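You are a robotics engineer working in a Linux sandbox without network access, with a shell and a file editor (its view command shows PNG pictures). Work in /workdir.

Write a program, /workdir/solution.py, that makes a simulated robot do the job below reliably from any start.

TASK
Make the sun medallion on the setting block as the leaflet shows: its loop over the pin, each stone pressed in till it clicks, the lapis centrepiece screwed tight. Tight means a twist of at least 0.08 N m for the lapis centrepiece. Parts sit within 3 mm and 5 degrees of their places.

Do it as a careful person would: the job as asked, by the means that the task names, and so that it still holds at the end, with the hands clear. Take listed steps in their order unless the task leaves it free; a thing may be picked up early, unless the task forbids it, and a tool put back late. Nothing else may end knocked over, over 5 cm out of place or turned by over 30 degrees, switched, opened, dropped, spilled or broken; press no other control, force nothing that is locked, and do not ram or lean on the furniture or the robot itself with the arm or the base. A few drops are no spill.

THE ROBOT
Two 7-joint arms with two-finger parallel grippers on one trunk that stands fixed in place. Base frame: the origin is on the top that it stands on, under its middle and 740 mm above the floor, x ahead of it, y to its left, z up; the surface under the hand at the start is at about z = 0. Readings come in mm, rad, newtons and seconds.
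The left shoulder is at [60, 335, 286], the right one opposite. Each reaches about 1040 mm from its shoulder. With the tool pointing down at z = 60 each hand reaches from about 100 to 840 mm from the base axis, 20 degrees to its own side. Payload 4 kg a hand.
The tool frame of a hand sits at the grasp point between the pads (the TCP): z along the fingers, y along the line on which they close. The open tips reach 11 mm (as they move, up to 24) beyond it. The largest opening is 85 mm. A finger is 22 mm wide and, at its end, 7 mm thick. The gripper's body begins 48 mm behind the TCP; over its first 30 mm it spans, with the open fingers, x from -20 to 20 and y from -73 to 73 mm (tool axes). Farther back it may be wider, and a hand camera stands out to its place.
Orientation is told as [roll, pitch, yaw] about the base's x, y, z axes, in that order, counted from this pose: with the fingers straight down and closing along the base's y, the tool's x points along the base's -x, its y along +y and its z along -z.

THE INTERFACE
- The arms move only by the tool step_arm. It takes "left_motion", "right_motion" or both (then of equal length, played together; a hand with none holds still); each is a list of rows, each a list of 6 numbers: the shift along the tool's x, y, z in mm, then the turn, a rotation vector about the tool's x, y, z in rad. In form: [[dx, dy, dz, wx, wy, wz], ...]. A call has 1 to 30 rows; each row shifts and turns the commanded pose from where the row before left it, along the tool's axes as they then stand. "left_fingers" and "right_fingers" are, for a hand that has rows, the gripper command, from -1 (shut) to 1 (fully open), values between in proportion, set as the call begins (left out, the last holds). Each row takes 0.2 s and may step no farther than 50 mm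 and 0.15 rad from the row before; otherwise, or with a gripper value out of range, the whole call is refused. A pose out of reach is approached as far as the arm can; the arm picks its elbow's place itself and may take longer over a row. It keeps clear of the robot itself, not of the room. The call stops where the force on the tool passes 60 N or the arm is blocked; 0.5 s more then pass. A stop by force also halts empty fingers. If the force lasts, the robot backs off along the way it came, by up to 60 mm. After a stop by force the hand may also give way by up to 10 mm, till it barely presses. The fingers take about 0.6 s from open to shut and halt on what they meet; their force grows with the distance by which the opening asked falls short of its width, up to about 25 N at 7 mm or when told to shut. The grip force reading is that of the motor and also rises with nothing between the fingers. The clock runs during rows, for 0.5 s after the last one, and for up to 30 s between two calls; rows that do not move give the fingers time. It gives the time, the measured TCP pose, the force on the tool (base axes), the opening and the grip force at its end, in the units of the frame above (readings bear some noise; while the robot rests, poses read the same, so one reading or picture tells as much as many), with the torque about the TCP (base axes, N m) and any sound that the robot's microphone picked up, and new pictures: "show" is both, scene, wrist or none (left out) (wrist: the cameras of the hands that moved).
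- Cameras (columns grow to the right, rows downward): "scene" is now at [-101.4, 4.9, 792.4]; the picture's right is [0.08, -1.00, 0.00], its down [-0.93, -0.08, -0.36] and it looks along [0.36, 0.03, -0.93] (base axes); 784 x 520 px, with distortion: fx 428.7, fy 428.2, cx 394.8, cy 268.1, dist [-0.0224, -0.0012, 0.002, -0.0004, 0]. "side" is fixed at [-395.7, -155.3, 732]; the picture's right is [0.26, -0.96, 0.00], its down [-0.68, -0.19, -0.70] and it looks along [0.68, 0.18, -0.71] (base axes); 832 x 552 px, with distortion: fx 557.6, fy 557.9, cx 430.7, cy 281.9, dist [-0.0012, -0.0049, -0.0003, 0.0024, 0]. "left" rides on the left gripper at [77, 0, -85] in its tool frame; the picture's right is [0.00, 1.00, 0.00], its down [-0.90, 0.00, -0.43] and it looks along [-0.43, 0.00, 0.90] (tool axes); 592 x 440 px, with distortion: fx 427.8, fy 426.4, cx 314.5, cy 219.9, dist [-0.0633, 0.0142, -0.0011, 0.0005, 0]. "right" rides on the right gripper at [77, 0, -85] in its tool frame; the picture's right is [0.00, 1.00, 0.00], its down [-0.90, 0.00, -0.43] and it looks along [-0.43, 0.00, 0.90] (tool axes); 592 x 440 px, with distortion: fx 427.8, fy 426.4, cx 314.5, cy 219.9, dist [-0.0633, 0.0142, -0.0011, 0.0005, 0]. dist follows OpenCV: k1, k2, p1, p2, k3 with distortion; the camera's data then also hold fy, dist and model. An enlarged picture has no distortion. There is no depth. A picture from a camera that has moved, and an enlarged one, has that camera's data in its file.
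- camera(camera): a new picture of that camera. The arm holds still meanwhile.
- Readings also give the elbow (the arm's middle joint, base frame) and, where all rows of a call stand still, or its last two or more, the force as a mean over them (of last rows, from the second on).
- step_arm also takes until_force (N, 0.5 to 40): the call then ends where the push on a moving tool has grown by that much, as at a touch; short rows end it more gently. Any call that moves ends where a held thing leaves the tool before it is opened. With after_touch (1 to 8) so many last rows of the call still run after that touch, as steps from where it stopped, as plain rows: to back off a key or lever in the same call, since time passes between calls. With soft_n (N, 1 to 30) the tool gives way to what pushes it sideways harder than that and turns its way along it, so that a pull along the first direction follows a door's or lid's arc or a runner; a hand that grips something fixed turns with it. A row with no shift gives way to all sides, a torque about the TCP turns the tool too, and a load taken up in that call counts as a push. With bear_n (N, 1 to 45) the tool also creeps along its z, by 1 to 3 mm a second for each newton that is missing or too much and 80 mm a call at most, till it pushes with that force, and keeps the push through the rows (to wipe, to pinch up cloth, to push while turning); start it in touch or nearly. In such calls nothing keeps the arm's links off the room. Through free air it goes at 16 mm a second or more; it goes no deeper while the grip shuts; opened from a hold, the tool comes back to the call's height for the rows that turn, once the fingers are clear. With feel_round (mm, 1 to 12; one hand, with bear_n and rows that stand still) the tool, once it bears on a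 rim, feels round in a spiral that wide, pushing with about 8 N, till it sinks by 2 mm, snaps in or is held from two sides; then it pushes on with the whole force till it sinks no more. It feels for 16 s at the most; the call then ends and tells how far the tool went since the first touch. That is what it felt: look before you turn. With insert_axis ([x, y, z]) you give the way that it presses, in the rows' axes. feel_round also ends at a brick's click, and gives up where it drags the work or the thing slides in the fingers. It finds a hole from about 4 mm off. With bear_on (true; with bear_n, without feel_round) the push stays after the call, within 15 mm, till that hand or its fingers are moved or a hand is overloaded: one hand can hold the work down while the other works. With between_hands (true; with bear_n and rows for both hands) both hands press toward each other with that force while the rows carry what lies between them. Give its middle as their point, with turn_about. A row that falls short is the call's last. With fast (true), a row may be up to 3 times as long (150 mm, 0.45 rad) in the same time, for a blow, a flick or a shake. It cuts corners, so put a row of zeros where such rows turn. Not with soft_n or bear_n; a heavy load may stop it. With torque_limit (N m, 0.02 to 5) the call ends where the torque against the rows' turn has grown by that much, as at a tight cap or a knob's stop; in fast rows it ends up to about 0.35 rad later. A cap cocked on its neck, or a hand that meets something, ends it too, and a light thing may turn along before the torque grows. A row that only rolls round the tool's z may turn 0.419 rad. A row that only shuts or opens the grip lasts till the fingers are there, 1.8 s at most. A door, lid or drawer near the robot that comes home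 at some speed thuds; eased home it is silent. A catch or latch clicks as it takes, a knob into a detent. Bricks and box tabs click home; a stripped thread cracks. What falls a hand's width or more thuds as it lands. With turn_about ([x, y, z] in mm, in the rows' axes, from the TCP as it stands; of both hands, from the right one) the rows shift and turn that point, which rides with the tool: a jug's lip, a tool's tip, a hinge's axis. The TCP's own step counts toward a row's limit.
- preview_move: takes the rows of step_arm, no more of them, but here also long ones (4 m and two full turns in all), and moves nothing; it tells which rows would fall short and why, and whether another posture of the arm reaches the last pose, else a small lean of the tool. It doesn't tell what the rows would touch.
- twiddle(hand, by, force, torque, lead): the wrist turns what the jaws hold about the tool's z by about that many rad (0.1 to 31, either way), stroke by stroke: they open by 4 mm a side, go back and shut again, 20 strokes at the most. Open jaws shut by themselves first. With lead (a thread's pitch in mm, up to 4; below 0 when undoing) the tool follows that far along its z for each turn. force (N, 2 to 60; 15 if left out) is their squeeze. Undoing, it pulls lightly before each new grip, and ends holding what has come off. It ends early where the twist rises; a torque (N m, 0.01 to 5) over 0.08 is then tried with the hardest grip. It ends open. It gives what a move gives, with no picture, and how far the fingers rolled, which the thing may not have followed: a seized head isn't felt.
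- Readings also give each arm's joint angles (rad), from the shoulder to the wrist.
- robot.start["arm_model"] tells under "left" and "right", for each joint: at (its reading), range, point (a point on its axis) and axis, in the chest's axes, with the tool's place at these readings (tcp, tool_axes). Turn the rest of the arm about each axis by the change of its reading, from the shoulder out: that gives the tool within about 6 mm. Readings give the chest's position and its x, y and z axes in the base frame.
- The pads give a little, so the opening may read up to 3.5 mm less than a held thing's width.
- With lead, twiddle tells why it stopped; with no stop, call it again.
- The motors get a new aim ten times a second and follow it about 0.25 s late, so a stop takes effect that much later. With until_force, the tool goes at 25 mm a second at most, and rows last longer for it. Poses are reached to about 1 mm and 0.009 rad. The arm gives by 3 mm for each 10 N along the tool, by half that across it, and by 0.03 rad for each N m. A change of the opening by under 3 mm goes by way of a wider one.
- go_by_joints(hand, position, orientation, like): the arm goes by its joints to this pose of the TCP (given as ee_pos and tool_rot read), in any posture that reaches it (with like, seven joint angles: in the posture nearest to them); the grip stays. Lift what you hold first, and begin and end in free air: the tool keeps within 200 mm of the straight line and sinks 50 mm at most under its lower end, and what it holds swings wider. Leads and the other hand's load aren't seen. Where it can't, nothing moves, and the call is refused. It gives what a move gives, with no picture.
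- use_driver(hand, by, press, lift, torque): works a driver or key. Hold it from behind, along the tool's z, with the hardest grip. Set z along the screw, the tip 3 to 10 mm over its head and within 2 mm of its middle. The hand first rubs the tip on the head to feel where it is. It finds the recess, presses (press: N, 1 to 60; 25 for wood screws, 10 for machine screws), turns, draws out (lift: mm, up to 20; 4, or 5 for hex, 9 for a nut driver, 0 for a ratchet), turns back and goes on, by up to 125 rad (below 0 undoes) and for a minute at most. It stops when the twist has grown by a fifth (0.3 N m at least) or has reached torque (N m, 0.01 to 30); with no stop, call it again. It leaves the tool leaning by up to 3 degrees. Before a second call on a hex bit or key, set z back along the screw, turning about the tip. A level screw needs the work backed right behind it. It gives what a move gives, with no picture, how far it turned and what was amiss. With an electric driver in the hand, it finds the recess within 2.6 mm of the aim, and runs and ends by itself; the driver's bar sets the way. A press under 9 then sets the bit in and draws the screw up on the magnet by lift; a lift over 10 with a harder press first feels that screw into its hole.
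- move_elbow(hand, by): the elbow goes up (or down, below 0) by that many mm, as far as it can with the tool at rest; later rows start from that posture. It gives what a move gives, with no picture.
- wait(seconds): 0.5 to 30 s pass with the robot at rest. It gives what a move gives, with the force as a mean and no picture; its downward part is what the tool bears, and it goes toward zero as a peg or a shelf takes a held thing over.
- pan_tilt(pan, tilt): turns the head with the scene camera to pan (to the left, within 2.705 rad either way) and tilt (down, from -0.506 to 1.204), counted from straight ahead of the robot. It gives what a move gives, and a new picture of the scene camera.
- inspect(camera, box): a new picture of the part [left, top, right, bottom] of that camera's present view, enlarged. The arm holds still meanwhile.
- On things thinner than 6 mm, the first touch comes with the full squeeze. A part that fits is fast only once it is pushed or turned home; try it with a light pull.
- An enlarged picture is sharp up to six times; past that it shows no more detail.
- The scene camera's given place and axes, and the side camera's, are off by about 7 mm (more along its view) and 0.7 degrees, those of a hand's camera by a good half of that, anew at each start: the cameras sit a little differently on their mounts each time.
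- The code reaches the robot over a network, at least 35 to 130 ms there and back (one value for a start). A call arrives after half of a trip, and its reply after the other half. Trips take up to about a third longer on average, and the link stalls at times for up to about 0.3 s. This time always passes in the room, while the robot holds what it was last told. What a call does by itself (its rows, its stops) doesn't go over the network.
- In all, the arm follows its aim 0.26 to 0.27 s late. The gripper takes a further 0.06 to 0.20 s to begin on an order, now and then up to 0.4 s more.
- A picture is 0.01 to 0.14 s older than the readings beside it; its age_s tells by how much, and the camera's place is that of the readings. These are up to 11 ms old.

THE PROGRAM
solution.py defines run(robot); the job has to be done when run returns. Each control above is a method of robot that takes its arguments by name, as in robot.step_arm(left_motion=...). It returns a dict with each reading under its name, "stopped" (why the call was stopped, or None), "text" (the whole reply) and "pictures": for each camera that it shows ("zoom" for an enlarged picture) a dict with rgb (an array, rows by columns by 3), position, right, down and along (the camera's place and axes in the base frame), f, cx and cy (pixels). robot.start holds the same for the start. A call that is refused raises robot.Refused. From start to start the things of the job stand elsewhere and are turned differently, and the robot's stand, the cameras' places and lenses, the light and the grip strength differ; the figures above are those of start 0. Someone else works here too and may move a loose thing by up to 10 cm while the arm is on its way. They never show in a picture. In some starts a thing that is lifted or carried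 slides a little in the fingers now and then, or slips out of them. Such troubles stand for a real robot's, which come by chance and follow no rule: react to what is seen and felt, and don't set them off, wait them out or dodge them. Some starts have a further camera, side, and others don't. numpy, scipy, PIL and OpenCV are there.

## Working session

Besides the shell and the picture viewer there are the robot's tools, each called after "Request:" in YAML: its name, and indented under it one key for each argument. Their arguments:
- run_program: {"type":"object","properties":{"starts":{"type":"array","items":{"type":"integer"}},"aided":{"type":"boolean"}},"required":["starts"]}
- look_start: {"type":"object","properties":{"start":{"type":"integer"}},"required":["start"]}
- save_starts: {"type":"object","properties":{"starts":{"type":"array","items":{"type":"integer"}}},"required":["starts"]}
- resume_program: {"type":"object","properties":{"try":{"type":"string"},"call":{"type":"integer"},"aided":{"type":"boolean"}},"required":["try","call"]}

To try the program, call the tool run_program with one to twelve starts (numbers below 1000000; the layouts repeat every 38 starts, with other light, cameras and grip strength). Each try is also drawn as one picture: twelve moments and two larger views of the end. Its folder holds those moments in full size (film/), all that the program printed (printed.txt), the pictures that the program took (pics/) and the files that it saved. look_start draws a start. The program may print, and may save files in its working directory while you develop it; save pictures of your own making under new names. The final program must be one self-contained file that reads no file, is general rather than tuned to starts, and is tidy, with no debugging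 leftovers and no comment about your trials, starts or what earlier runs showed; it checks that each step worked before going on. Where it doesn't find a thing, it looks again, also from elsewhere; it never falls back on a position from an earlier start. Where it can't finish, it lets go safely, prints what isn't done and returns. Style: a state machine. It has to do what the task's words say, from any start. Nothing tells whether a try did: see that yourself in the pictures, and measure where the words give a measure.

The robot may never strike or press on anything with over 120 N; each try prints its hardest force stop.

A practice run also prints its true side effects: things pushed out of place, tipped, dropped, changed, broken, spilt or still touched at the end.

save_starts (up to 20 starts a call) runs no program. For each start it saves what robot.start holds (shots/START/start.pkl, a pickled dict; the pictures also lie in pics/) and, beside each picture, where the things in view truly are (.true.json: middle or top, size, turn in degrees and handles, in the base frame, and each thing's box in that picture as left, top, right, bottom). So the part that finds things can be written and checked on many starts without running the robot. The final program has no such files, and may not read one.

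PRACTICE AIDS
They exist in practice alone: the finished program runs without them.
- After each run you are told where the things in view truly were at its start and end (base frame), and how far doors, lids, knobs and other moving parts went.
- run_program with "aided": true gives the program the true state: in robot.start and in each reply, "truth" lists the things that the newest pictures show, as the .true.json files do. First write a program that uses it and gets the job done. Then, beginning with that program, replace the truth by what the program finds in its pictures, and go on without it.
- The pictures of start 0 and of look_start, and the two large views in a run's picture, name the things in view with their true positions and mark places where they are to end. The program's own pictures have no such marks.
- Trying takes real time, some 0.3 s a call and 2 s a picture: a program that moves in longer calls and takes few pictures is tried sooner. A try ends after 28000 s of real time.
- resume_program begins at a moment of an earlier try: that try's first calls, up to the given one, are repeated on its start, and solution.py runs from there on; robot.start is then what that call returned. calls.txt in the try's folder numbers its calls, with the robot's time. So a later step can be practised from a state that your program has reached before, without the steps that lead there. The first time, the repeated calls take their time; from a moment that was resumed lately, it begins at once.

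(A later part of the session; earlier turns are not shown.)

```bash
cd /workdir && cat dev/p5_plan.py
```

```text
# ---------------------------------------------------------------------------- the room

class Part:
    """A part by its kind, the middle of its foot, its axes, and how far off that place may be."""

    def __init__(self, kind, place, doubt):
        self.kind, self.place, self.axes, self.doubt = kind, place, np.eye(3), doubt
        self.sightings = 1
        self.step = None        # the leaflet's step in which it was set
        self.examined = False   # whether it was seen from close by
        self.tipped = False     # whether it may lie otherwise than upright
        # Its width where it is gripped, its reach and height, and the fingertips' height over its foot in the grip.
        self.width, self.radius, self.top, self.tips = {
            "plate": (16.0, PLATE_REACH, STUD_TOP, 4.4), "lapis": (28.0, 14.0, 20.0, 2.8),
            "turquoise": (16.0, 8.0, 15.0, 6.8)}.get(kind, (16.0, 8.0, 15.0, 5.3))

    @property
    def middle(self):
        return self.place + self.top / 2 * self.axes[:, 2]

    @property
    def on_block(self):
        return self.middle[2] > BLOCK_TOP

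    def depth(self, axis):
        """How far it reaches down from its middle when its axis points this way."""
        return self.top / 2 if self.kind == "plate" else rest_height(self.kind, axis)

    def lay(self, middle, axis):
        """Notes a gem's pose."""
        self.axes = turn(np.arctan2(axis[1], axis[0])) @ rotation([0.0, np.arccos(np.clip(axis[2], -1, 1)), 0.0])
        self.place, self.tipped = middle - self.top / 2 * axis, axis[2] < 0.97

    def posts(self):
        """Upright cylinders (x, y, radius, bottom, top) round it."""
        x, y, z = self.middle
        if self.kind == "plate":
            return [(x, y, radius, 0, self.place[2] + top) for radius, top in ((8.5, self.top), (47, SEAT_RIM), (self.radius, SEAT_FLOOR))]
        spare = 2.5 if self.tipped else 0.5
        return [(x, y, self.radius + spare, 0, z + self.depth(-self.axes[:, 2]))]

    def balls(self):
        """Balls that cover it, in its own axes."""
        if self.kind != "plate":
            return np.array([[0, 0, self.top / 2, self.radius + 1]])
        rings = np.concatenate([r * radial(np.arange(n) * 2 * np.pi / n) for r, n in ((66, 32), (48, 16), (30, 8))])
        return np.c_[rings + 3 * UP, np.full(len(rings), 4.0)]


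def outside(*excesses):
    """The distance from a body, given by how far a point lies beyond each of its faces."""
    return np.linalg.norm(np.clip(excesses, 0, None), axis=0) + np.minimum(np.max(excesses, 0), 0)


class Room:
    """What is known to stand on the table, and how near a set of balls comes to it."""

    def __init__(self):
        self.leaflet = None
        self.block = None        # middle of its top
        self.block_turn = None   # bearing of the loop pin
        self.loose = []          # the parts that lie about
        self.outlines = []       # things of a gem's size that showed no gem's colour
        self.plate = None        # the plate, once it lies on the block
        self.fitted = []         # the gems that are set on it
        self.bumped = False      # whether an arm met something since the leaflet was last seen

    def on_bench_axes(self, points):
        """The coordinates of points in the block's axes; till its pins are measured, the leaflet gives its turn."""
        facing = self.leaflet.facing if self.block_turn is None else self.block_turn
        return np.moveaxis((points - at_height(self.block, 0.0)) @ turn(facing), -1, 0)

    def on_bench(self, points):
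        """Whether points lie over the bare top of the bench."""
        x, y, _ = self.on_bench_axes(points)
        return (x > BENCH_FRONT + 8) & (x < BENCH_BACK - 8) & (np.abs(y) < BENCH_HALF - 15) & (
            np.maximum(np.abs(x), np.abs(y)) > FOOT_HALF + 2)

    def posts(self, leave_out):
        """Upright cylinders (x, y, radius, bottom, top) round the block and the parts, but for one of these."""
        posts = [post for part in self.loose + self.fitted if part is not leave_out for post in part.posts()]
        if self.plate is not None and self.plate is not leave_out:
            posts += self.plate.posts()[:1]
        if self.block_turn is not None:
            posts += [(*self.block[:2], BLOCK_RADIUS + 1, BLOCK_UNDERSIDE, BLOCK_TOP), (*self.block[:2], PEDESTAL_RADIUS, 0, BLOCK_TOP)]
            posts += [(*(self.block + radius * radial(self.block_turn + bearing))[:2], 2.5, BLOCK_TOP, PIN_TOP)
                      for radius, bearing in PINS]
        else:
            posts.append((*self.block[:2], 88, 0, PIN_TOP))
        return posts

    def clearance(self, balls, leave_out=None):
        """The least distance from each set of balls to the things, the leaflet and what stands round the bench."""
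        centres, radii = balls[..., :3], balls[..., 3]
        if self.leaflet is None:
            return np.full(radii.shape[:-1], 500.0)
        x, y, z = self.on_bench_axes(centres)
        local = centres - self.leaflet.foot
        face = (z * LEAFLET_RUN - local @ self.leaflet.back * LEAFLET_TOP) / np.hypot(LEAFLET_RUN, LEAFLET_TOP)
        beside = np.abs(local @ self.leaflet.side) - LEAFLET_HALF
        gaps = [np.max([face, beside - 4, z - LEAFLET_TOP - 6], 0) - 4, BENCH_BACK - x,
                outside(BENCH_HALF - y, SHELVES_FRONT - x), outside(y + BENCH_HALF + 20, z - NEIGHBOUR_TOP),
                outside(np.abs(x) - FOOT_HALF, np.abs(y) - FOOT_HALF, z - FOOT_TOP)]
        gaps += [outside(level_distance(centres, post) - post[2], np.maximum(z - post[4], post[3] - z))
                 for post in self.posts(leave_out)]
        return (np.min(gaps, 0) - radii).min(-1)

    def hide_in(self, view):
        """Marks the leaflet and the block in a view."""
        ring = radial(np.arange(24) * np.pi / 12)
        view.hide(self.leaflet.corners(6))
        for radius, heights in ((BLOCK_RADIUS, (BLOCK_UNDERSIDE, BLOCK_TOP)), (PEDESTAL_RADIUS + 2, (0, BLOCK_UNDERSIDE))):
            view.hide(np.concatenate([at_height(self.block, z) + radius * ring for z in heights]))

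    def take_in(self, view, middle, half, step, doubt):
        """Brings the list of loose gems up to date with what a view shows."""
        missed = [part for part in self.loose if part.kind != "plate" and not part.on_block]
        for kind, place in find_gems(view, middle, half, step):
            if not self.on_bench(place):
                continue
            same = [gem for gem in missed if (gem.kind == kind or gem.tipped or kind is None)
                    and level_distance(gem.middle, place) < gem.doubt + doubt + gem.radius - 3]
            if same:
                gem = min(same, key=lambda gem: level_distance(gem.middle, place))
                missed.remove(gem)
                gem.sightings += 1
                if doubt <= gem.doubt and kind == gem.kind or level_distance(gem.middle, place) > gem.radius + doubt:
                    gem.place, gem.doubt = gem.place + place - at_height(gem.middle, 0.0), doubt
            elif kind is not None:
                self.loose.append(Part(kind, place, doubt))
            else:
                self.outlines.append(Part(None, place, doubt))
        for gem in missed:
            around = gem.middle + (gem.radius + 6 + gem.doubt / 2) * radial(np.arange(12) * np.pi / 6)
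            if doubt <= 2 * gem.doubt and view.sees(view.project(around)).all() and np.abs(around - middle)[:, :2].max() < half:
                self.loose.remove(gem)


def ball_gap(balls, others):
    """The least distance from each set of balls to the other balls."""
    squares = (balls[..., :3] ** 2).sum(-1)[..., None] + (others[:, :3] ** 2).sum(-1) - 2 * balls[..., :3] @ others[:, :3].T
    return (np.sqrt(np.maximum(squares, 0)) - others[:, 3] - balls[..., 3:]).min((-1, -2))


def likeness(postures, others):
    """For each posture, how many of the others are much the same but for the wrist's roll."""
    return (np.abs(postures[:, None] - np.reshape(others, (-1, 7)))[..., :6].max(-1) < 0.12).sum(1)


# ---------------------------------------------------------------------------- a hand

class Trouble(Exception):
    """A step went otherwise than planned."""


class NoWay(Trouble):
    """The arm can't get to a pose."""


class Hand:
    """One arm with its gripper and camera."""

    def __init__(self, robot, name, room):
        self.robot, self.name, self.room = robot, name, room
        self.arm = Arm(robot.start, name)
        self.other = None
        self.mount, self.calibrated = np.zeros(6), False
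        self.load = np.zeros((0, 4))   # balls round what it holds, in the tool frame
        self.parked = False
        self.refused = []              # postures to which the robot found no way, in the present step
        self.in_the_way = []           # where this arm was parked when the other one found no way
        self.sounds = []               # what was heard while it moved and hasn't been dealt with
        self.read(robot.start)
        self.aim, self.aim_axes = self.place, self.axes

    def read(self, reply):
        self.place = np.array(reply[self.name + "_ee_pos"])
        self.axes = Rotation.from_euler("xyz", reply[self.name + "_tool_rot"]).as_matrix() @ TOOL_DOWN
        self.joints = np.array(reply[self.name + "_joint angles"])
        self.force = np.array(reply[self.name + "_force"])
        self.gap = reply[self.name + "_finger_gap"]
        self.stopped = reply["stopped"]
        self.fell_short = "out of reach" in reply["text"]
        self.bumped = "leant on" in reply["text"] or "blocked" in reply["text"] or np.linalg.norm(self.force) > 8
        for line in reply["text"].splitlines():
            if line.startswith("heard:"):
                self.sounds += line[6:].replace(",", " ").split()

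    @property
    def holding(self):
        """Whether the fingers, told to shut, have something between them."""
        return self.gap > 4

    def heard(self, sound):
        """How often a sound was heard since the last asking."""
        count = self.sounds.count(sound)
        self.sounds = [other for other in self.sounds if other != sound]
        return count

    def balls(self):
        return arm_balls(self.arm, self.joints, self.gap)

    def room_for(self, joints, gap=None, poses=None, leave_out=None, others=None):
        """The least clearance of the arm in each posture: with its load, or without at exact poses of the tool."""
        tcp, axes, points, _ = self.arm.forward(joints)
        if poses is not None:
            tcp, axes = poses
        shape = hand_balls(self.gap if gap is None else gap)
        hand, links = placed(np.r_[shape, self.load] if poses is None else shape, tcp, axes), self.arm.link_balls(points)
        whole = np.concatenate([hand, links], 1)
        fixed = np.r_[MAST_BALLS, self.other.arm.column_balls() if others is None else others]
        above_table = hand[:, 16:len(shape), 2] - shape[16:, 3]
        return np.min([self.room.clearance(whole, leave_out), ball_gap(whole, fixed) - 4,
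                       ball_gap(hand, self.arm.column_balls()) - 4, above_table.min(1)], 0)

    def try_poses(self, places, axes, lifts, gap=None, leave_out=None, from_above=False):
        """Rates tool poses that are approached along the tool's z, or from above, from these distances, farthest first.

        Gives the postures at the first distance and the least clearance on the way; that is -inf if out of reach.
        """
        places, axes = np.atleast_2d(places), np.reshape(axes, (-1, 3, 3))
        back = np.tile(UP, (len(axes), 1)) if from_above else -axes[:, :, 2]
        first, good = self.arm.reach(places + lifts[0] * back, axes)
        good &= likeness(first, self.refused) < 2
        joints, least = first.copy(), np.full(len(places), 500.0)
        for lift in lifts:
            good &= self.arm.slack(joints) > 0.1
            if not good.any():
                break
            poses = places[good] + lift * back[good], axes[good]
            joints[good], reached = self.arm.follow(joints[good], *poses)
            room = self.room_for(joints[good], gap, poses, leave_out)
            least[good] = np.minimum(least[good], np.where(reached, room, -np.inf))
        good &= (self.arm.slack(joints) > 0.1) & (joints[:, 3] > 0.3)
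        return first, np.where(good, least, -np.inf)

    def sight(self, part, places, axes):
        """How far the camera's line of sight to a part stays from what could hide it, for each tool pose."""
        ends, parts = places + axes @ CAMERA_AT, np.linspace(0.12, 1, 14)[:, None]
        line = (part.middle - 4 * UP) * (1 - parts) + ends[:, None] * parts
        line = np.concatenate([line, np.zeros((*line.shape[:2], 1))], 2)
        return np.minimum(self.room.clearance(line, part), ball_gap(line, MAST_BALLS))

    def effort(self, joints):
        """A cost for going to these postures and working there."""
        return (np.abs(joints - self.joints).max(-1) + 4 * np.clip(0.45 - self.arm.slack(joints), 0, None)
                + np.abs(joints[..., 2] * np.sin(joints[..., 1])) + np.abs(joints[..., 4]))

    def postures_round(self, headings, out, height):
        """Postures with the tool upright, at these headings and this distance from the shoulder."""
        places = at_height(self.arm.shoulder, height) + out * radial(headings)
        return self.arm.reach(places, np.array([tool_axes(h + np.pi) for h in headings]))[0]

    def rests(self):
        """Folded postures over the arm's own base, the usual one first, and postures with the hand behind the base."""
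        folded = self.postures_round(-self.arm.side * np.array([0.25, 0.9, -0.5, 1.5, -1.2, 2.2, -2.0, 2.8]), 130, 440)
        return np.r_[folded, self.postures_round(-self.arm.side * np.array([2.7, -2.7, -2.3]), 240, 440)]

    def between(self, a, b):
        return np.linspace(a, b, int(np.abs((b - a) * [2, 2, 1, 2, 1, 1, 0.5]).max() / 0.05) + 3)

    def route(self, goal, others=None):
        """Postures that lead to the goal through free air, each joined to the last by a straight run of the joints."""
        ends = np.array([self.joints, goal])
        need = min(14.0, self.room_for(ends, others=others).min() - 2.5)

        def free(a, b):
            way = self.between(a, b)
            tcp = self.arm.forward(way)[0]
            return tcp[:, 2].min() > min(tcp[0, 2], tcp[-1, 2]) - 25 and self.room_for(way, others=others).min() > need

        if free(*ends):
            return [goal]
        tcp, axes, _, _ = self.arm.forward(ends)
        stops = [self.arm.follow(ends, tcp + shift, axes)[0] for shift in (60 * UP, 150 * UP, 260 * UP, -70 * axes[:, :, 2])]
        headings = -self.arm.side * np.linspace(-0.6, 2.9, 11)
        stops += [self.postures_round(headings, *shape) for shape in ((130, 440), (210, 260), (300, 180), (380, 330))]
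        stops = np.concatenate(stops)
        stops = np.concatenate([np.c_[stops[:, :6], np.full(len(stops), roll)] for roll in ends[:, 6]])
        stops = stops[(self.arm.slack(stops) > 0.05) & (self.room_for(stops, others=others) > need + 4)]
        nodes = np.r_[ends, stops]
        costs = np.abs(nodes[:, None] - nodes).max(-1) + 0.3 * np.abs(nodes[:, None] - nodes)[..., :6].sum(-1) + 0.4
        checked = set()
        for _ in range(400):
            before = dijkstra(costs, indices=1, return_predecessors=True)[1]
            if before[0] < 0:
                break
            path = [0]
            while path[-1] != 1:
                path.append(before[path[-1]])
            for a, b in zip(path, path[1:]):
                if (a, b) not in checked and not free(nodes[a], nodes[b]):
                    costs[a, b] = costs[b, a] = np.inf
                    break
                checked.add((a, b))
            else:
                return list(nodes[path[1:]])
        raise NoWay(f"the {self.name} arm finds no free way")

    def call_joints(self, joints, pose=None):
        """Goes to a posture, or to the exact pose that it stands for."""
        place, axes = pose or [part[0] for part in self.arm.forward(joints)[:2]]
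        angles = Rotation.from_matrix(axes @ TOOL_DOWN).as_euler("xyz")
        self.read(self.robot.go_by_joints(hand=self.name, position=place.tolist(), orientation=angles.tolist(),
                                          like=joints.tolist()))
        self.aim, self.aim_axes = (self.place, self.axes) if self.stopped else (place, axes)

    def run_joints(self, joints, pose=None, halving=True):
        """Goes to a posture; where that is refused, by way of one between. Where the arm meets something, it goes back."""
        before = self.joints
        try:
            self.call_joints(joints, pose)
        except self.robot.Refused as refusal:
            if not halving or np.abs(joints - before).max() < 0.4:
                raise NoWay(f"the {self.name} arm can't go there: {refusal}")
            self.run_joints((before + joints) / 2, None, False)
            self.run_joints(joints, pose, False)
            return
        if self.bumped:
            self.room.bumped = True
            self.refused += [self.joints, joints]
            self.call_joints(before)
            raise NoWay(f"the {self.name} arm met something")
        if self.stopped:
            raise Trouble(f"the {self.name} arm was stopped: {self.stopped}")

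    def draw_in(self):
        """Draws the hand up and toward its shoulder, which is safe before the room is known."""
        toward = unit(at_height(self.place - self.arm.shoulder, 0.0))
        self.move(at_height(self.arm.shoulder + 230 * toward, max(self.place[2], 430.0)), step=40.0)

    def park(self, clear_of=None):
        """Folds the arm away; with clear_of (balls), into a posture that leaves those free.

        Tells whether it is content: False if it is in their way and can't get to a posture that would be better.
        """
        def gap(joints):
            if clear_of is None:
                return 45.0
            balls = arm_balls(self.arm, joints, self.gap)[9:]
            return min(45.0, ball_gap(balls, clear_of), ball_gap(balls[:6], clear_of) - 15)

        now = gap(self.joints) if self.parked else -np.inf
        if now > 25:
            return True
        rests = self.rests()
        rests[:, 6] = np.clip(self.joints[6], -2.0, 2.0)
        room = self.room_for(rests)
        rests = rests[room >= min(10.0, room.max())]
        worth = np.array([gap(rest) for rest in rests]) - 40 * likeness(rests, self.in_the_way)
        now -= 40 * likeness(self.joints[None], self.in_the_way)[0]
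        free = np.flatnonzero((worth > now + 3) & (self.room_for(rests, others=self.other.balls()) > 10))
        for best in free[np.argsort(-worth[free], kind="stable")[:3]]:
            try:
                for joints in self.route(rests[best], self.other.balls()):
                    self.parked = False
                    self.run_joints(joints)
            except NoWay:
                continue
            self.parked, now = True, worth[best]
            break
        if not self.parked:
            # The robot keeps its arms apart by itself, and more exactly than the balls do.
            for joints in self.route(rests[worth.argmax()]):
                self.run_joints(joints)
            self.parked, now = True, worth.max()
        return now > min(0.0, worth.max() - 8)

    def travel(self, place, axes, joints, reach_on=0.0):
        """Goes through free air to a pose, with the other arm out of the way, also of a further approach."""
        try:
            self.other.park()
            last = self.arm.follow(joints, place + reach_on * axes[:, 2], axes)[0][0]
            while True:
                way = self.route(joints)
                swept = np.concatenate([np.linspace(a, b, 5) for a, b in zip([self.joints] + way, way + [last])])
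                swept = np.concatenate([arm_balls(self.arm, posture, self.gap)[9:] for posture in swept])
                if self.other.park(swept) or self.parked:
                    break
                self.park()
            self.parked = False
            for stop in way[:-1]:
                self.run_joints(stop)
            self.run_joints(joints, (place, axes))
        except NoWay:
            self.note_refusal(joints)
            raise

    def note_refusal(self, joints):
        self.refused.append(joints)
        self.other.in_the_way.append(self.other.joints)

    def rows_to(self, place, axes, step):
        spin = Rotation.from_matrix(self.aim_axes.T @ axes).as_rotvec()
        count = min(28, int(max(np.linalg.norm(place - self.aim) / step, np.linalg.norm(spin) / 0.08)) + 1)
        return [[*((self.aim_axes @ rotation(spin * i / count)).T @ (place - self.aim) / count).tolist(),
                 *(spin / count).tolist()] for i in range(count)]

    def step(self, rows, gap=None, **options):
        if gap is not None:
            options[self.name + "_fingers"] = float(np.clip(2 * gap / FULL_GAP - 1, -1, 1))
        self.read(self.robot.step_arm(**{self.name + "_motion": rows}, **options))

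    def move(self, place, axes=None, step=20.0, rest=0, **options):
        """Goes straight to a pose; tells whether it got there without being stopped."""
        axes = self.aim_axes if axes is None else axes
        way, joints = place - self.aim, self.joints
        self.step(self.rows_to(place, axes, step) + [[0.0] * 6] * rest, **options)
        if self.fell_short:
            self.note_refusal(joints)
        if self.stopped and "row's line" in self.stopped:
            self.aim, self.aim_axes = self.aim + way * ((self.place - self.aim) @ way) / (way @ way + 1e-9), axes
        elif self.stopped or self.fell_short:
            self.aim, self.aim_axes = self.place, self.axes
            return False
        else:
            self.aim, self.aim_axes = place, axes
        return not self.stopped

    def go(self, place, axes=None, **options):
        """Like move, but through free air, where nothing should stop it."""
        if not self.move(place, axes, **options):
            raise Trouble(f"the {self.name} hand didn't get there: {self.stopped or 'it fell short'}")

    def lower(self, place, force):
        """Goes slowly toward a place, till it pushes with this force; tells whether it touched."""
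        self.move(place, step=2.0, until_force=force)
        return bool(self.stopped)

    def settle(self):
        self.step([[0.0] * 6])

    def set_gap(self, gap):
        """Opens or shuts the fingers and waits for them."""
        self.step([[0.0] * 6] * 6, gap)

    def look(self, at=None, radius=None):
        """A picture from the hand's camera, with the robot masked; with at and radius, enlarged round that point."""
        if at is None:
            picture = self.robot.camera(camera=self.name)["pictures"][self.name]
        else:
            picture = self.robot.inspect(camera=self.name, box=self.box_round(at, radius))["pictures"]["zoom"]
        view = View(picture, self.mount)
        for hull in finger_hulls(self.gap, 1.0 if self.calibrated else 6.0):
            view.hide(self.place + hull @ self.axes.T)
        links = self.arm.link_balls(self.arm.forward(self.joints)[2])[0]
        view.hide_balls(np.r_[MAST_BALLS, self.arm.column_balls(), links[:8], self.other.balls()] + [0, 0, 0, 5])
        return view

    def camera_for(self, place, axes):
        """The view, without its picture, that the camera would have with the tool at this pose."""
        picture = self.robot.start["pictures"][self.name]
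        turned = axes @ CAMERA_AXES
        return View(dict(picture, position=place + axes @ CAMERA_AT, right=turned[:, 0], down=turned[:, 1],
                         along=turned[:, 2]), self.mount)

    def box_round(self, at, radius):
        view = self.camera_for(self.place, self.axes)
        size = np.array(view.rgb.shape[1::-1], float)
        half = size / size[1] * min(radius * view.focal[0] / np.linalg.norm(at - view.origin), size[1] / 2)
        middle = np.clip(view.project(at), half, size - half)
        return [int(round(edge)) for edge in np.r_[middle - half, middle + half]]
```

```bash
cd /workdir && cat dev/p2_vision.py dev/p4_body.py
```

```text
# ---------------------------------------------------------------------------- pictures

class View:
    """A picture with its camera, corrected by a mounting error (shift and turn in the camera's axes)."""

    def __init__(self, picture, mount=None):
        self.rgb = picture["rgb"]
        self.focal = np.array([picture["f"], picture.get("fy", picture["f"])])
        self.centre = np.array([picture["cx"], picture["cy"]])
        self.dist = picture.get("dist")
        self.given_origin = np.array(picture["position"], float)
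        self.given_axes = Rotation.from_matrix(
            np.array([picture["right"], picture["down"], picture["along"]]).T).as_matrix()
        self.set_mount(np.zeros(6) if mount is None else mount)
        self.clear = np.full(self.rgb.shape[:2], 255, np.uint8)

    @cached_property
    def grey(self):
        return table_grey(self.rgb, self.clear > 0)

    def set_mount(self, mount):
        self.origin = self.given_origin + self.given_axes @ mount[:3]
        self.axes = self.given_axes @ rotation(mount[3:])

    def pixels(self, slopes):
        """The pixels of rays, given by their slopes against the camera's axis."""
        x, y = np.clip(slopes[..., 0], -2.2, 2.2), np.clip(slopes[..., 1], -2.2, 2.2)
        if self.dist is not None:
            k1, k2, p1, p2, _ = self.dist
            r = np.minimum(x * x + y * y, 1.6)
            gain = 1 + k1 * r + k2 * r * r
            x, y = x * gain + 2 * p1 * x * y + p2 * (r + 2 * x * x), y * gain + p1 * (r + 2 * y * y) + 2 * p2 * x * y
        return np.stack([x, y], -1) * self.focal + self.centre

    def project(self, points):
        local = (np.asarray(points, float) - self.origin) @ self.axes
        return self.pixels(local[..., :2] / np.maximum(local[..., 2:], 1.0))

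    def hide(self, corners):
        """Marks what lies behind a convex body as not seen."""
        local = (corners - self.origin) @ self.axes
        ahead, behind = local[local[:, 2] > 10, None], local[local[:, 2] <= 10]
        if len(ahead):
            cuts = ahead + (behind - ahead) * (ahead[..., 2:] - 10) / (ahead[..., 2:] - behind[:, 2:])
            local = np.r_[ahead[:, 0], cuts.reshape(-1, 3)]
            hull = cv2.convexHull(np.float32(local[:, :2] / local[:, 2:]))[:, 0]
            border = np.linspace(hull, np.roll(hull, -1, 0), int(6 * np.ptp(hull, axis=0).max()) + 2, axis=1)
            cv2.fillPoly(self.clear, [np.int32(np.round(self.pixels(border.reshape(-1, 2))))], 0)

    def hide_balls(self, balls):
        """Marks what lies behind these balls as not seen."""
        ring = radial(np.arange(10) * np.pi / 5)
        for ball in balls:
            ray = ball[:3] - self.origin
            if ray @ self.axes[:, 2] > ball[3]:
                across = np.linalg.svd(ray[None])[2][1:]
                self.hide(ball[:3] + ball[3] * ring[:, :2] @ across)

    def sees(self, pixels, border=2):
        height, width = self.clear.shape
        u, v = pixels[..., 0], pixels[..., 1]
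        inside = (u >= border) & (v >= border) & (u < width - 1 - border) & (v < height - 1 - border)
        return inside & (self.clear[np.clip(v, 0, height - 1).astype(int), np.clip(u, 0, width - 1).astype(int)] > 0)

    def from_above(self, middle, half, z, step):
        """The plane at height z redrawn as a map: colours, where it is seen, and each cell's place."""
        offsets = np.arange(-half, half + step / 2, step)
        x, y = np.meshgrid(middle[0] + offsets, middle[1] + offsets)
        places = np.dstack([x, y, np.full_like(x, z)])
        pixels = self.project(places).astype(np.float32)
        cell = step * self.focal[0] / np.linalg.norm(at_height(middle, z) - self.origin)
        source = cv2.GaussianBlur(self.rgb, (0, 0), max(0.5, 0.4 * cell))
        colours = cv2.remap(source, pixels[..., 0], pixels[..., 1], cv2.INTER_LINEAR, borderMode=cv2.BORDER_REPLICATE)
        return colours, self.sees(pixels), places


def sample(image, pixels):
    return map_coordinates(image, [pixels[..., 1], pixels[..., 0]], order=1, mode="nearest")


def tint(colours, grey):
    """Log ratios against a grey: red to green, blue to green, and brightness."""
    logs = np.log((np.asarray(colours, np.float32) + 10) / (np.asarray(grey, np.float32) + 10))
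    return logs[..., 0] - logs[..., 1], logs[..., 2] - logs[..., 1], logs.mean(-1)


def has_hue(red, blue, hue, strength, spread=23):
    off = wrap(np.arctan2(blue, red) - np.radians(hue))
    return (np.abs(off) < np.radians(spread)) & (np.hypot(red, blue) > strength)


def table_grey(colours, seen=None):
    """The colour of the bare table: the median of the nearly neutral, middling bright pixels."""
    colours = (colours.reshape(-1, 3) if seen is None else colours[seen])[::5].astype(np.float32)
    red, blue, _ = tint(colours, [128, 133, 139])
    plain = (np.hypot(red, blue) < 0.14) & (colours[:, 1] > 75) & (colours[:, 1] < 200)
    return np.median(colours[plain], 0) if plain.sum() > 20 else np.array([135.0, 140.0, 146.0])


def ring_kernel(inner, outer, step):
    n = int(np.ceil(outer / step))
    r = np.hypot(*np.mgrid[-n:n + 1, -n:n + 1]) * step
    kernel = ((r >= inner) & (r <= outer)).astype(np.float32)
    return kernel / kernel.sum()


def share(mask, inner, outer, step):
    """For each cell, how much of the ring round it lies in the mask."""
    return cv2.filter2D(mask.astype(np.float32), -1, ring_kernel(inner, outer, step), borderType=cv2.BORDER_CONSTANT)


# ---------------------------------------------------------------------------- finding things roughly

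class Leaflet:
    """The standing card, by the middle of its foot and the level direction in which it leans away."""

    def __init__(self, foot, facing):
        self.foot, self.facing = at_height(foot, 0.0), facing
        self.back, self.side = radial(facing), radial(facing + np.pi / 2)

    def corners(self, margin=0.0):
        top = self.back * LEAFLET_RUN + UP * (LEAFLET_TOP + margin)
        return np.array([self.foot + s * (LEAFLET_HALF + margin) * self.side + p
                         for s in (-1, 1) for p in (-margin * self.back, top, LEAFLET_DEPTH * self.back)])


def find_leaflet(view, block):
    """Fits the bright face of the card that stands behind the block; None if nothing like it is in view."""
    red, blue, bright = tint(cv2.GaussianBlur(view.rgb, (0, 0), 1.0), view.grey)
    paper = np.clip(bright / 0.25, 0, 1) * (np.hypot(red, blue) < 0.17)
    slope = np.hypot(LEAFLET_RUN, LEAFLET_TOP)

    def paper_share(poses, inset):
        """How much paper shows on a line this far inside the card's border. A pose is (back, aside, facing)."""
        across, up = np.linspace(-1, 1, 24) * (LEAFLET_HALF - inset), np.linspace(inset, slope - inset, 10)
        spots = np.array([(a, up[0]) for a in across] + [(a, u) for a in across[[0, -1]] for u in up])
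        back, side = radial(poses[:, 2])[:, None], radial(poses[:, 2] + np.pi / 2)[:, None]
        pixels = view.project(at_height(block, 0.0) + back * poses[:, None, :1] + side * (poses[:, None, 1:2] + spots[:, :1])
                              + (back * LEAFLET_RUN + UP * LEAFLET_TOP) * spots[:, 1:] / slope)
        seen = view.sees(pixels)
        return (sample(paper, pixels) * seen).sum(1) / (seen.sum(1) + 6)

    best = np.array([130.0, 0.0, 0.0])
    for spans, step, insets in (((70, 210, 400), 17.0, [19]), ((20, 20, 30), 5.0, [5, 11]), ((6, 6, 6), 1.9, [2, 4])):
        poses = best + grid(spans, step, np.diag([1.0, 1.0, 1 / 300]))
        values = np.mean([paper_share(poses, inset) - paper_share(poses, -inset) for inset in insets], 0)
        best = poses[values.argmax()]
    back, aside, facing = best
    return Leaflet(block + turn(facing) @ [back - LEAFLET_LIP, aside, 0.0], facing) if values.max() > 0.3 else None


def find_block(view, middle, half):
    """The middle of the block's brown top, or None."""
    step = 3.0
    colours, seen, places = view.from_above(middle, half, BLOCK_TOP, step)
    red, blue, bright = tint(colours, table_grey(colours, seen))
    brown = (red - blue > 0.16) & (red - blue < 0.75) & (red > 0.07) & (bright < -0.2) & seen
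    score = share(brown, 0, BLOCK_RADIUS - 3, step) - share(brown, BLOCK_RADIUS + 5, BLOCK_RADIUS + 25, step)
    best = np.unravel_index(score.argmax(), score.shape)
    return places[best] if score[best] > 0.5 else None


def plate_shape(x, y):
    """Whether points in the plate's own axes (x toward the loop) lie on it."""
    r, bearing = np.hypot(x, y), np.arctan2(y, x)
    ray = np.round(bearing / (np.pi / 8)).astype(int)
    along, across = r * np.cos(bearing - ray * np.pi / 8), np.abs(r * np.sin(bearing - ray * np.pi / 8))
    tip = np.where(ray % 2, SHORT_RAY[0], LONG_RAY[0])
    on_ray = (ray != 0) & (along < tip) & (across < 0.5 + 5.2 * (tip - along) / (tip - 47))
    loop = np.hypot(x - LOOP_AT, y)
    on_loop = (loop > LOOP_INNER) & ((loop < LOOP_OUTER) | ((np.abs(y) < 2.7) & (x > 0) & (x < LOOP_AT)))
    return (r < PLATE_RADIUS) | on_ray | on_loop


def brass_mask(colours, grey):
    red, blue, bright = tint(colours, grey)
    glare = (colours.min(-1) > 235) | ((colours[..., 1] > 235) & (blue < -0.12))
    return has_hue(red, blue, BRASS_HUE, 0.33) | glare


def find_plate(view, middle, half, z=0.0):
    """The plate's middle, the bearing of its loop and how clearly that stands out; None if it isn't seen."""
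    step = 2.0
    colours, seen, places = view.from_above(middle, half + 90, z + PLATE_EDGE, step)
    grey = view.grey
    brass = brass_mask(colours, grey) & seen
    tinted = brass & (colours.min(-1) <= 235)
    score = (share(brass, 0, 48, step) - 3 * share(seen & ~brass, 0, 46, step) * 0.5
             - 2 * share(brass, 72, 84, step) - (share(tinted, 0, 60, step) < 0.1))
    score[np.abs(places[..., :2] - middle[:2]).max(-1) > half] = -9
    best = np.unravel_index(score.argmax(), score.shape)
    if score[best] < 0.2:
        return None

    # The rays and the loop settle the turn, and with it the middle.
    centre, step = places[best], 0.5
    colours, seen, places = view.from_above(centre, 84, z + PLATE_EDGE, step)
    vote = cv2.GaussianBlur(np.where(seen, brass_mask(colours, grey) - 0.5, 0).astype(np.float32), (0, 0), 1.0)
    radii, bearings = np.arange(50.0, 71.0)[:, None], np.arange(360) * np.pi / 180
    x, y = radii * np.cos(bearings), radii * np.sin(bearings)
    template = np.fft.rfft(plate_shape(x, y) - 0.5).conj()
    shifts = np.stack(np.meshgrid(*[np.arange(-9, 9.1, 1.5)] * 2), -1).reshape(-1, 2)
    matches = np.array([np.fft.irfft(np.fft.rfft(sample(vote, (np.dstack([x, y]) + s + 84) / step)) * template).sum(0)
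                        for s in shifts]) / (x.size / 4)
    shift, degree = np.unravel_index(matches.argmax(), matches.shape)
    rival = matches[shift][np.abs(wrap(bearings - bearings[degree])) > 0.25].max()
    return at_height(centre[:2] + shifts[shift], z), wrap(bearings[degree]), matches.max() - rival


def find_gems(view, middle, half, step):
    """The gems that lie on the grey table, as (kind, place); the kind is None where only an outline shows."""
    colours, seen, places = view.from_above(middle, half, 9.0, step)
    grey = table_grey(colours, seen)
    red, blue, bright = tint(colours, grey)
    plain = seen & (np.hypot(red, blue) < 0.09) & (bright > -0.75)
    filled = np.where(plain[..., None], colours, np.uint8(grey))
    small = cv2.resize(filled, None, fx=step / 3, fy=step / 3, interpolation=cv2.INTER_AREA)
    ground = cv2.resize(cv2.medianBlur(small, 15), colours.shape[1::-1])
    red, blue, bright = tint(colours, ground)
    slope = np.hypot(*np.gradient(np.log(np.float32(colours) + 25), step, axis=(0, 1))).max(2)
    sharp = (slope > 0.045) & seen
    edged = cv2.morphologyEx(np.uint8(sharp), cv2.MORPH_CLOSE, np.uint8(ring_kernel(0, 5, step) > 0))
    masks = {kind: has_hue(red, blue, hue, 0.3) & (bright > -1.3) for kind, hue in HUES.items()}
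    masks["howlite"] = (bright > 0.16) & (np.hypot(red, blue) < 0.2)
    masks[None] = cv2.morphologyEx(np.uint8(binary_fill_holes(edged)), cv2.MORPH_OPEN, np.uint8(ring_kernel(0, 4, step) > 0)) > 0
    found = []
    for kind, mask in masks.items():
        radius = 13.0 if kind in ("lapis", None) else 8.0
        mask = cv2.morphologyEx(np.uint8(mask & seen), cv2.MORPH_CLOSE, np.uint8(ring_kernel(0, 2.5, step) > 0))
        count, labels, stats, _ = cv2.connectedComponentsWithStats(mask)
        for label in range(1, count):
            area = stats[label, cv2.CC_STAT_AREA] * step ** 2 / (np.pi * radius ** 2)
            if not 0.35 < area < 2.6 or stats[label, 2:4].max() * step > 4 * radius:
                continue
            place = places[labels == label].mean(0)
            away = level_distance(places, place)
            around = (away > radius + 8) & (away < radius + 18)
            bare = plain & around & ((bright < 0.12) | (kind != "howlite"))
            if (bare.sum() > 0.3 * around.sum() and bare.sum() > 0.5 * (seen & around).sum()
                    and bare.sum() > 0.85 * (plain & around).sum() and sharp[away < radius + 3].mean() > 0.08
                    and all(level_distance(place, other) > 13 for _, other in found)):
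                found.append((kind, at_height(place, 0.0)))
    return found

# ---------------------------------------------------------------------------- the robot's body

class Arm:
    """Kinematics of one arm, on batches of joint angles."""

    UPPER, FORE, WRIST, SIDESTEP = 420.8, 314.4, 309.5, 24.6

    def __init__(self, start, name):
        model, chest = start["arm_model"][name], np.array(start["chest position"])
        self.side = 1 if name == "left" else -1
        self.at = np.array(model["at"])
        self.low, self.high = np.array(model["range"]).T
        self.points = np.array(model["point"]) + chest
        self.lines = np.array(model["axis"]) / np.linalg.norm(model["axis"], axis=1)[:, None]
        self.tcp = np.array(model["tcp"]) + chest
        self.axes = Rotation.from_matrix(np.array(model["tool_axes"]).T).as_matrix()
        self.shoulder = at_height(self.points[0], self.points[1, 2])

    def forward(self, joints):
        """TCP, tool axes, and each joint's point and axis."""
        joints = np.atleast_2d(joints)
        turned, moved, points, lines = np.tile(np.eye(3), (len(joints), 1, 1)), np.zeros((len(joints), 3)), [], []
        for point, line, angle in zip(self.points, self.lines, (joints - self.at).T):
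            points.append(turned @ point + moved)
            lines.append(turned @ line)
            cross = np.cross(np.eye(3), line)
            angle = angle[:, None, None]
            turned = turned @ (np.eye(3) + np.sin(angle) * cross + (1 - np.cos(angle)) * (cross @ cross))
            moved = points[-1] - turned @ point
        return turned @ self.tcp + moved, turned @ self.axes, np.stack(points, 1), np.stack(lines, 1)

    def follow(self, joints, places, axes):
        """The postures nearest to these that reach the poses, and whether they do."""
        joints = np.array(joints, float, ndmin=2)
        for _ in range(10):
            tcp, now, points, lines = self.forward(joints)
            error = np.c_[(places - tcp) / 300, Rotation.from_matrix(axes @ now.transpose(0, 2, 1)).as_rotvec()]
            if np.abs(error).max() < 5e-4:
                break
            rates = np.concatenate([np.cross(lines, tcp[:, None] - points) / 300, lines], 2)
            step = (rates @ np.linalg.solve(rates.transpose(0, 2, 1) @ rates + 1e-3 * np.eye(6), error[..., None]))[..., 0]
            joints += step * np.minimum(1, 0.4 / (np.abs(step).max(1, keepdims=True) + 1e-9))
        return joints, np.linalg.norm(error, axis=1) < 5e-3

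    def reach(self, places, axes):
        """Postures for these poses with the elbow up, over the line from the shoulder to the wrist."""
        places, axes = np.atleast_2d(places), np.reshape(axes, (-1, 3, 3))
        wrist = places - self.WRIST * axes[:, :, 2] - self.shoulder
        out, span = np.hypot(wrist[:, 0], wrist[:, 1]) + 1e-6, np.clip(np.linalg.norm(wrist, axis=1), 200, 730)
        heading = np.arctan2(wrist[:, 1], wrist[:, 0]) - self.side * np.arcsin(np.minimum(self.SIDESTEP / out, 1))
        upper, fore = self.UPPER, self.FORE
        joints = np.zeros((len(places), 7))
        joints[:, 0] = -self.side * heading
        joints[:, 1] = np.arctan2(out, wrist[:, 2]) - np.arccos((upper ** 2 + span ** 2 - fore ** 2) / (2 * upper * span))
        joints[:, 3] = np.arccos((span ** 2 - upper ** 2 - fore ** 2) / (2 * upper * fore))
        pitch = np.arctan2((axes[:, :, 2] * radial(heading)).sum(1), axes[:, 2, 2]) % (2 * np.pi)
        joints[:, 5] = pitch - joints[:, 1] - joints[:, 3]
        _, now, _, lines = self.forward(joints)
        joints[:, 6] = np.arctan2((np.cross(now[:, :, 0], axes[:, :, 0]) * lines[:, 6]).sum(1),
                                  (now[:, :, 0] * axes[:, :, 0]).sum(1))
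        joints, reached = self.follow(joints, places, axes)
        joints[:, 6] = wrap(joints[:, 6])
        return joints, reached

    def slack(self, joints):
        """How far each posture stays from the nearest joint limit."""
        return np.minimum(joints - self.low, self.high - joints).min(-1)

    def link_balls(self, points):
        """Balls that cover the upper arm, forearm and wrist, for each posture's joint points."""
        balls = [(points[:, 1] + (points[:, 3] - points[:, 1]) * s, 58) for s in np.linspace(0.2, 0.8, 5)]
        balls += [(points[:, 3], 70)]
        balls += [(points[:, 3] + (points[:, 5] - points[:, 3]) * s, 46) for s in np.linspace(0.2, 0.85, 5)]
        balls += [(points[:, 5], 56)]
        return np.stack([np.c_[place, np.full(len(place), radius)] for place, radius in balls], 1)

    def column_balls(self):
        return np.r_[chain(at_height(self.shoulder, 15), at_height(self.shoulder, 240), 52, 8), [[*self.shoulder, 72]]]


def hand_balls(gap):
    """Balls that cover the hand in its tool frame; the fingertips come first."""
    tip, half = tip_reach(gap), gap / 2
    balls = [(x, s * (half + 3.5), tip - z, 4.5) for z in (4.5, 13) for s in (-1, 1) for x in (-7, 0, 7)]
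    balls += [(x, s * (half + 8), tip - 26, 9) for s in (-1, 1) for x in (-4, 4)]
    balls += [(x, s * (half + 12), tip - 43, 13) for s in (-1, 1) for x in (-4, 4)]
    balls += [(x, s * (32 + 0.27 * gap), z, 18) for s in (-1, 1) for x in (-4, 4) for z in (-42, -66)]
    balls += [(0, s * 20, -72, 24) for s in (-1, 1)]
    balls += [(0, 0, z, 41) for z in (-105, -135, -170, -205, -240, -270)]
    balls += [(81, 0, -95, 22), (62, 0, -120, 18)] + [(55, y, -150, 21) for y in (-30, 0, 30)]
    return np.array(balls, float)


def finger_hulls(gap, margin):
    """Convex bodies round the fingers, in the tool frame, as far as the hand's camera sees them."""
    tip, half = tip_reach(gap), gap / 2
    hulls = []
    for s in (-1, 1):
        pad = [(x * (11 + margin), s * y, z) for x in (-1, 1) for y, z in
               ((half - margin, tip + margin), (half + 8 + margin, tip + margin), (half + 16 + margin, tip - 8),
                (half - margin, tip - 45), (half + 20 + margin, tip - 45))]
        link = [(x * (18 + margin), s * y, z) for x in (-1, 1) for y, z in
                ((half - margin, tip - 36), (half + 28 + margin, tip - 30), (10, -60), (78, -60))]
        hulls += [np.array(pad, float), np.array(link, float)]
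    return hulls


MAST_BALLS = np.r_[[(*radial(a)[:2] * 28, 20, 24) for a in np.arange(8) * np.pi / 4], [(0, 0, 65, 34)],
                   [(x, y, 106, 16) for x in (-98, -78, -55, -30, 30, 55) for y in (-13, 13)],
                   chain([0, 0, 115], [-160, 0, 740], 18, 30), [(-150, 0, 790, 85)]]


def placed(balls, places, axes):
    """Balls of a tool frame in the base frame, for each pose."""
    centres = places[:, None] + balls[:, :3] @ axes.transpose(0, 2, 1)
    return np.concatenate([centres, np.broadcast_to(balls[:, 3:], (*centres.shape[:2], 1))], 2)


def arm_balls(arm, joints, gap):
    """Balls that cover a whole arm in one posture."""
    tcp, axes, points, _ = arm.forward(joints)
    return np.r_[arm.column_balls(), arm.link_balls(points)[0], placed(hand_balls(gap), tcp, axes)[0]]
```

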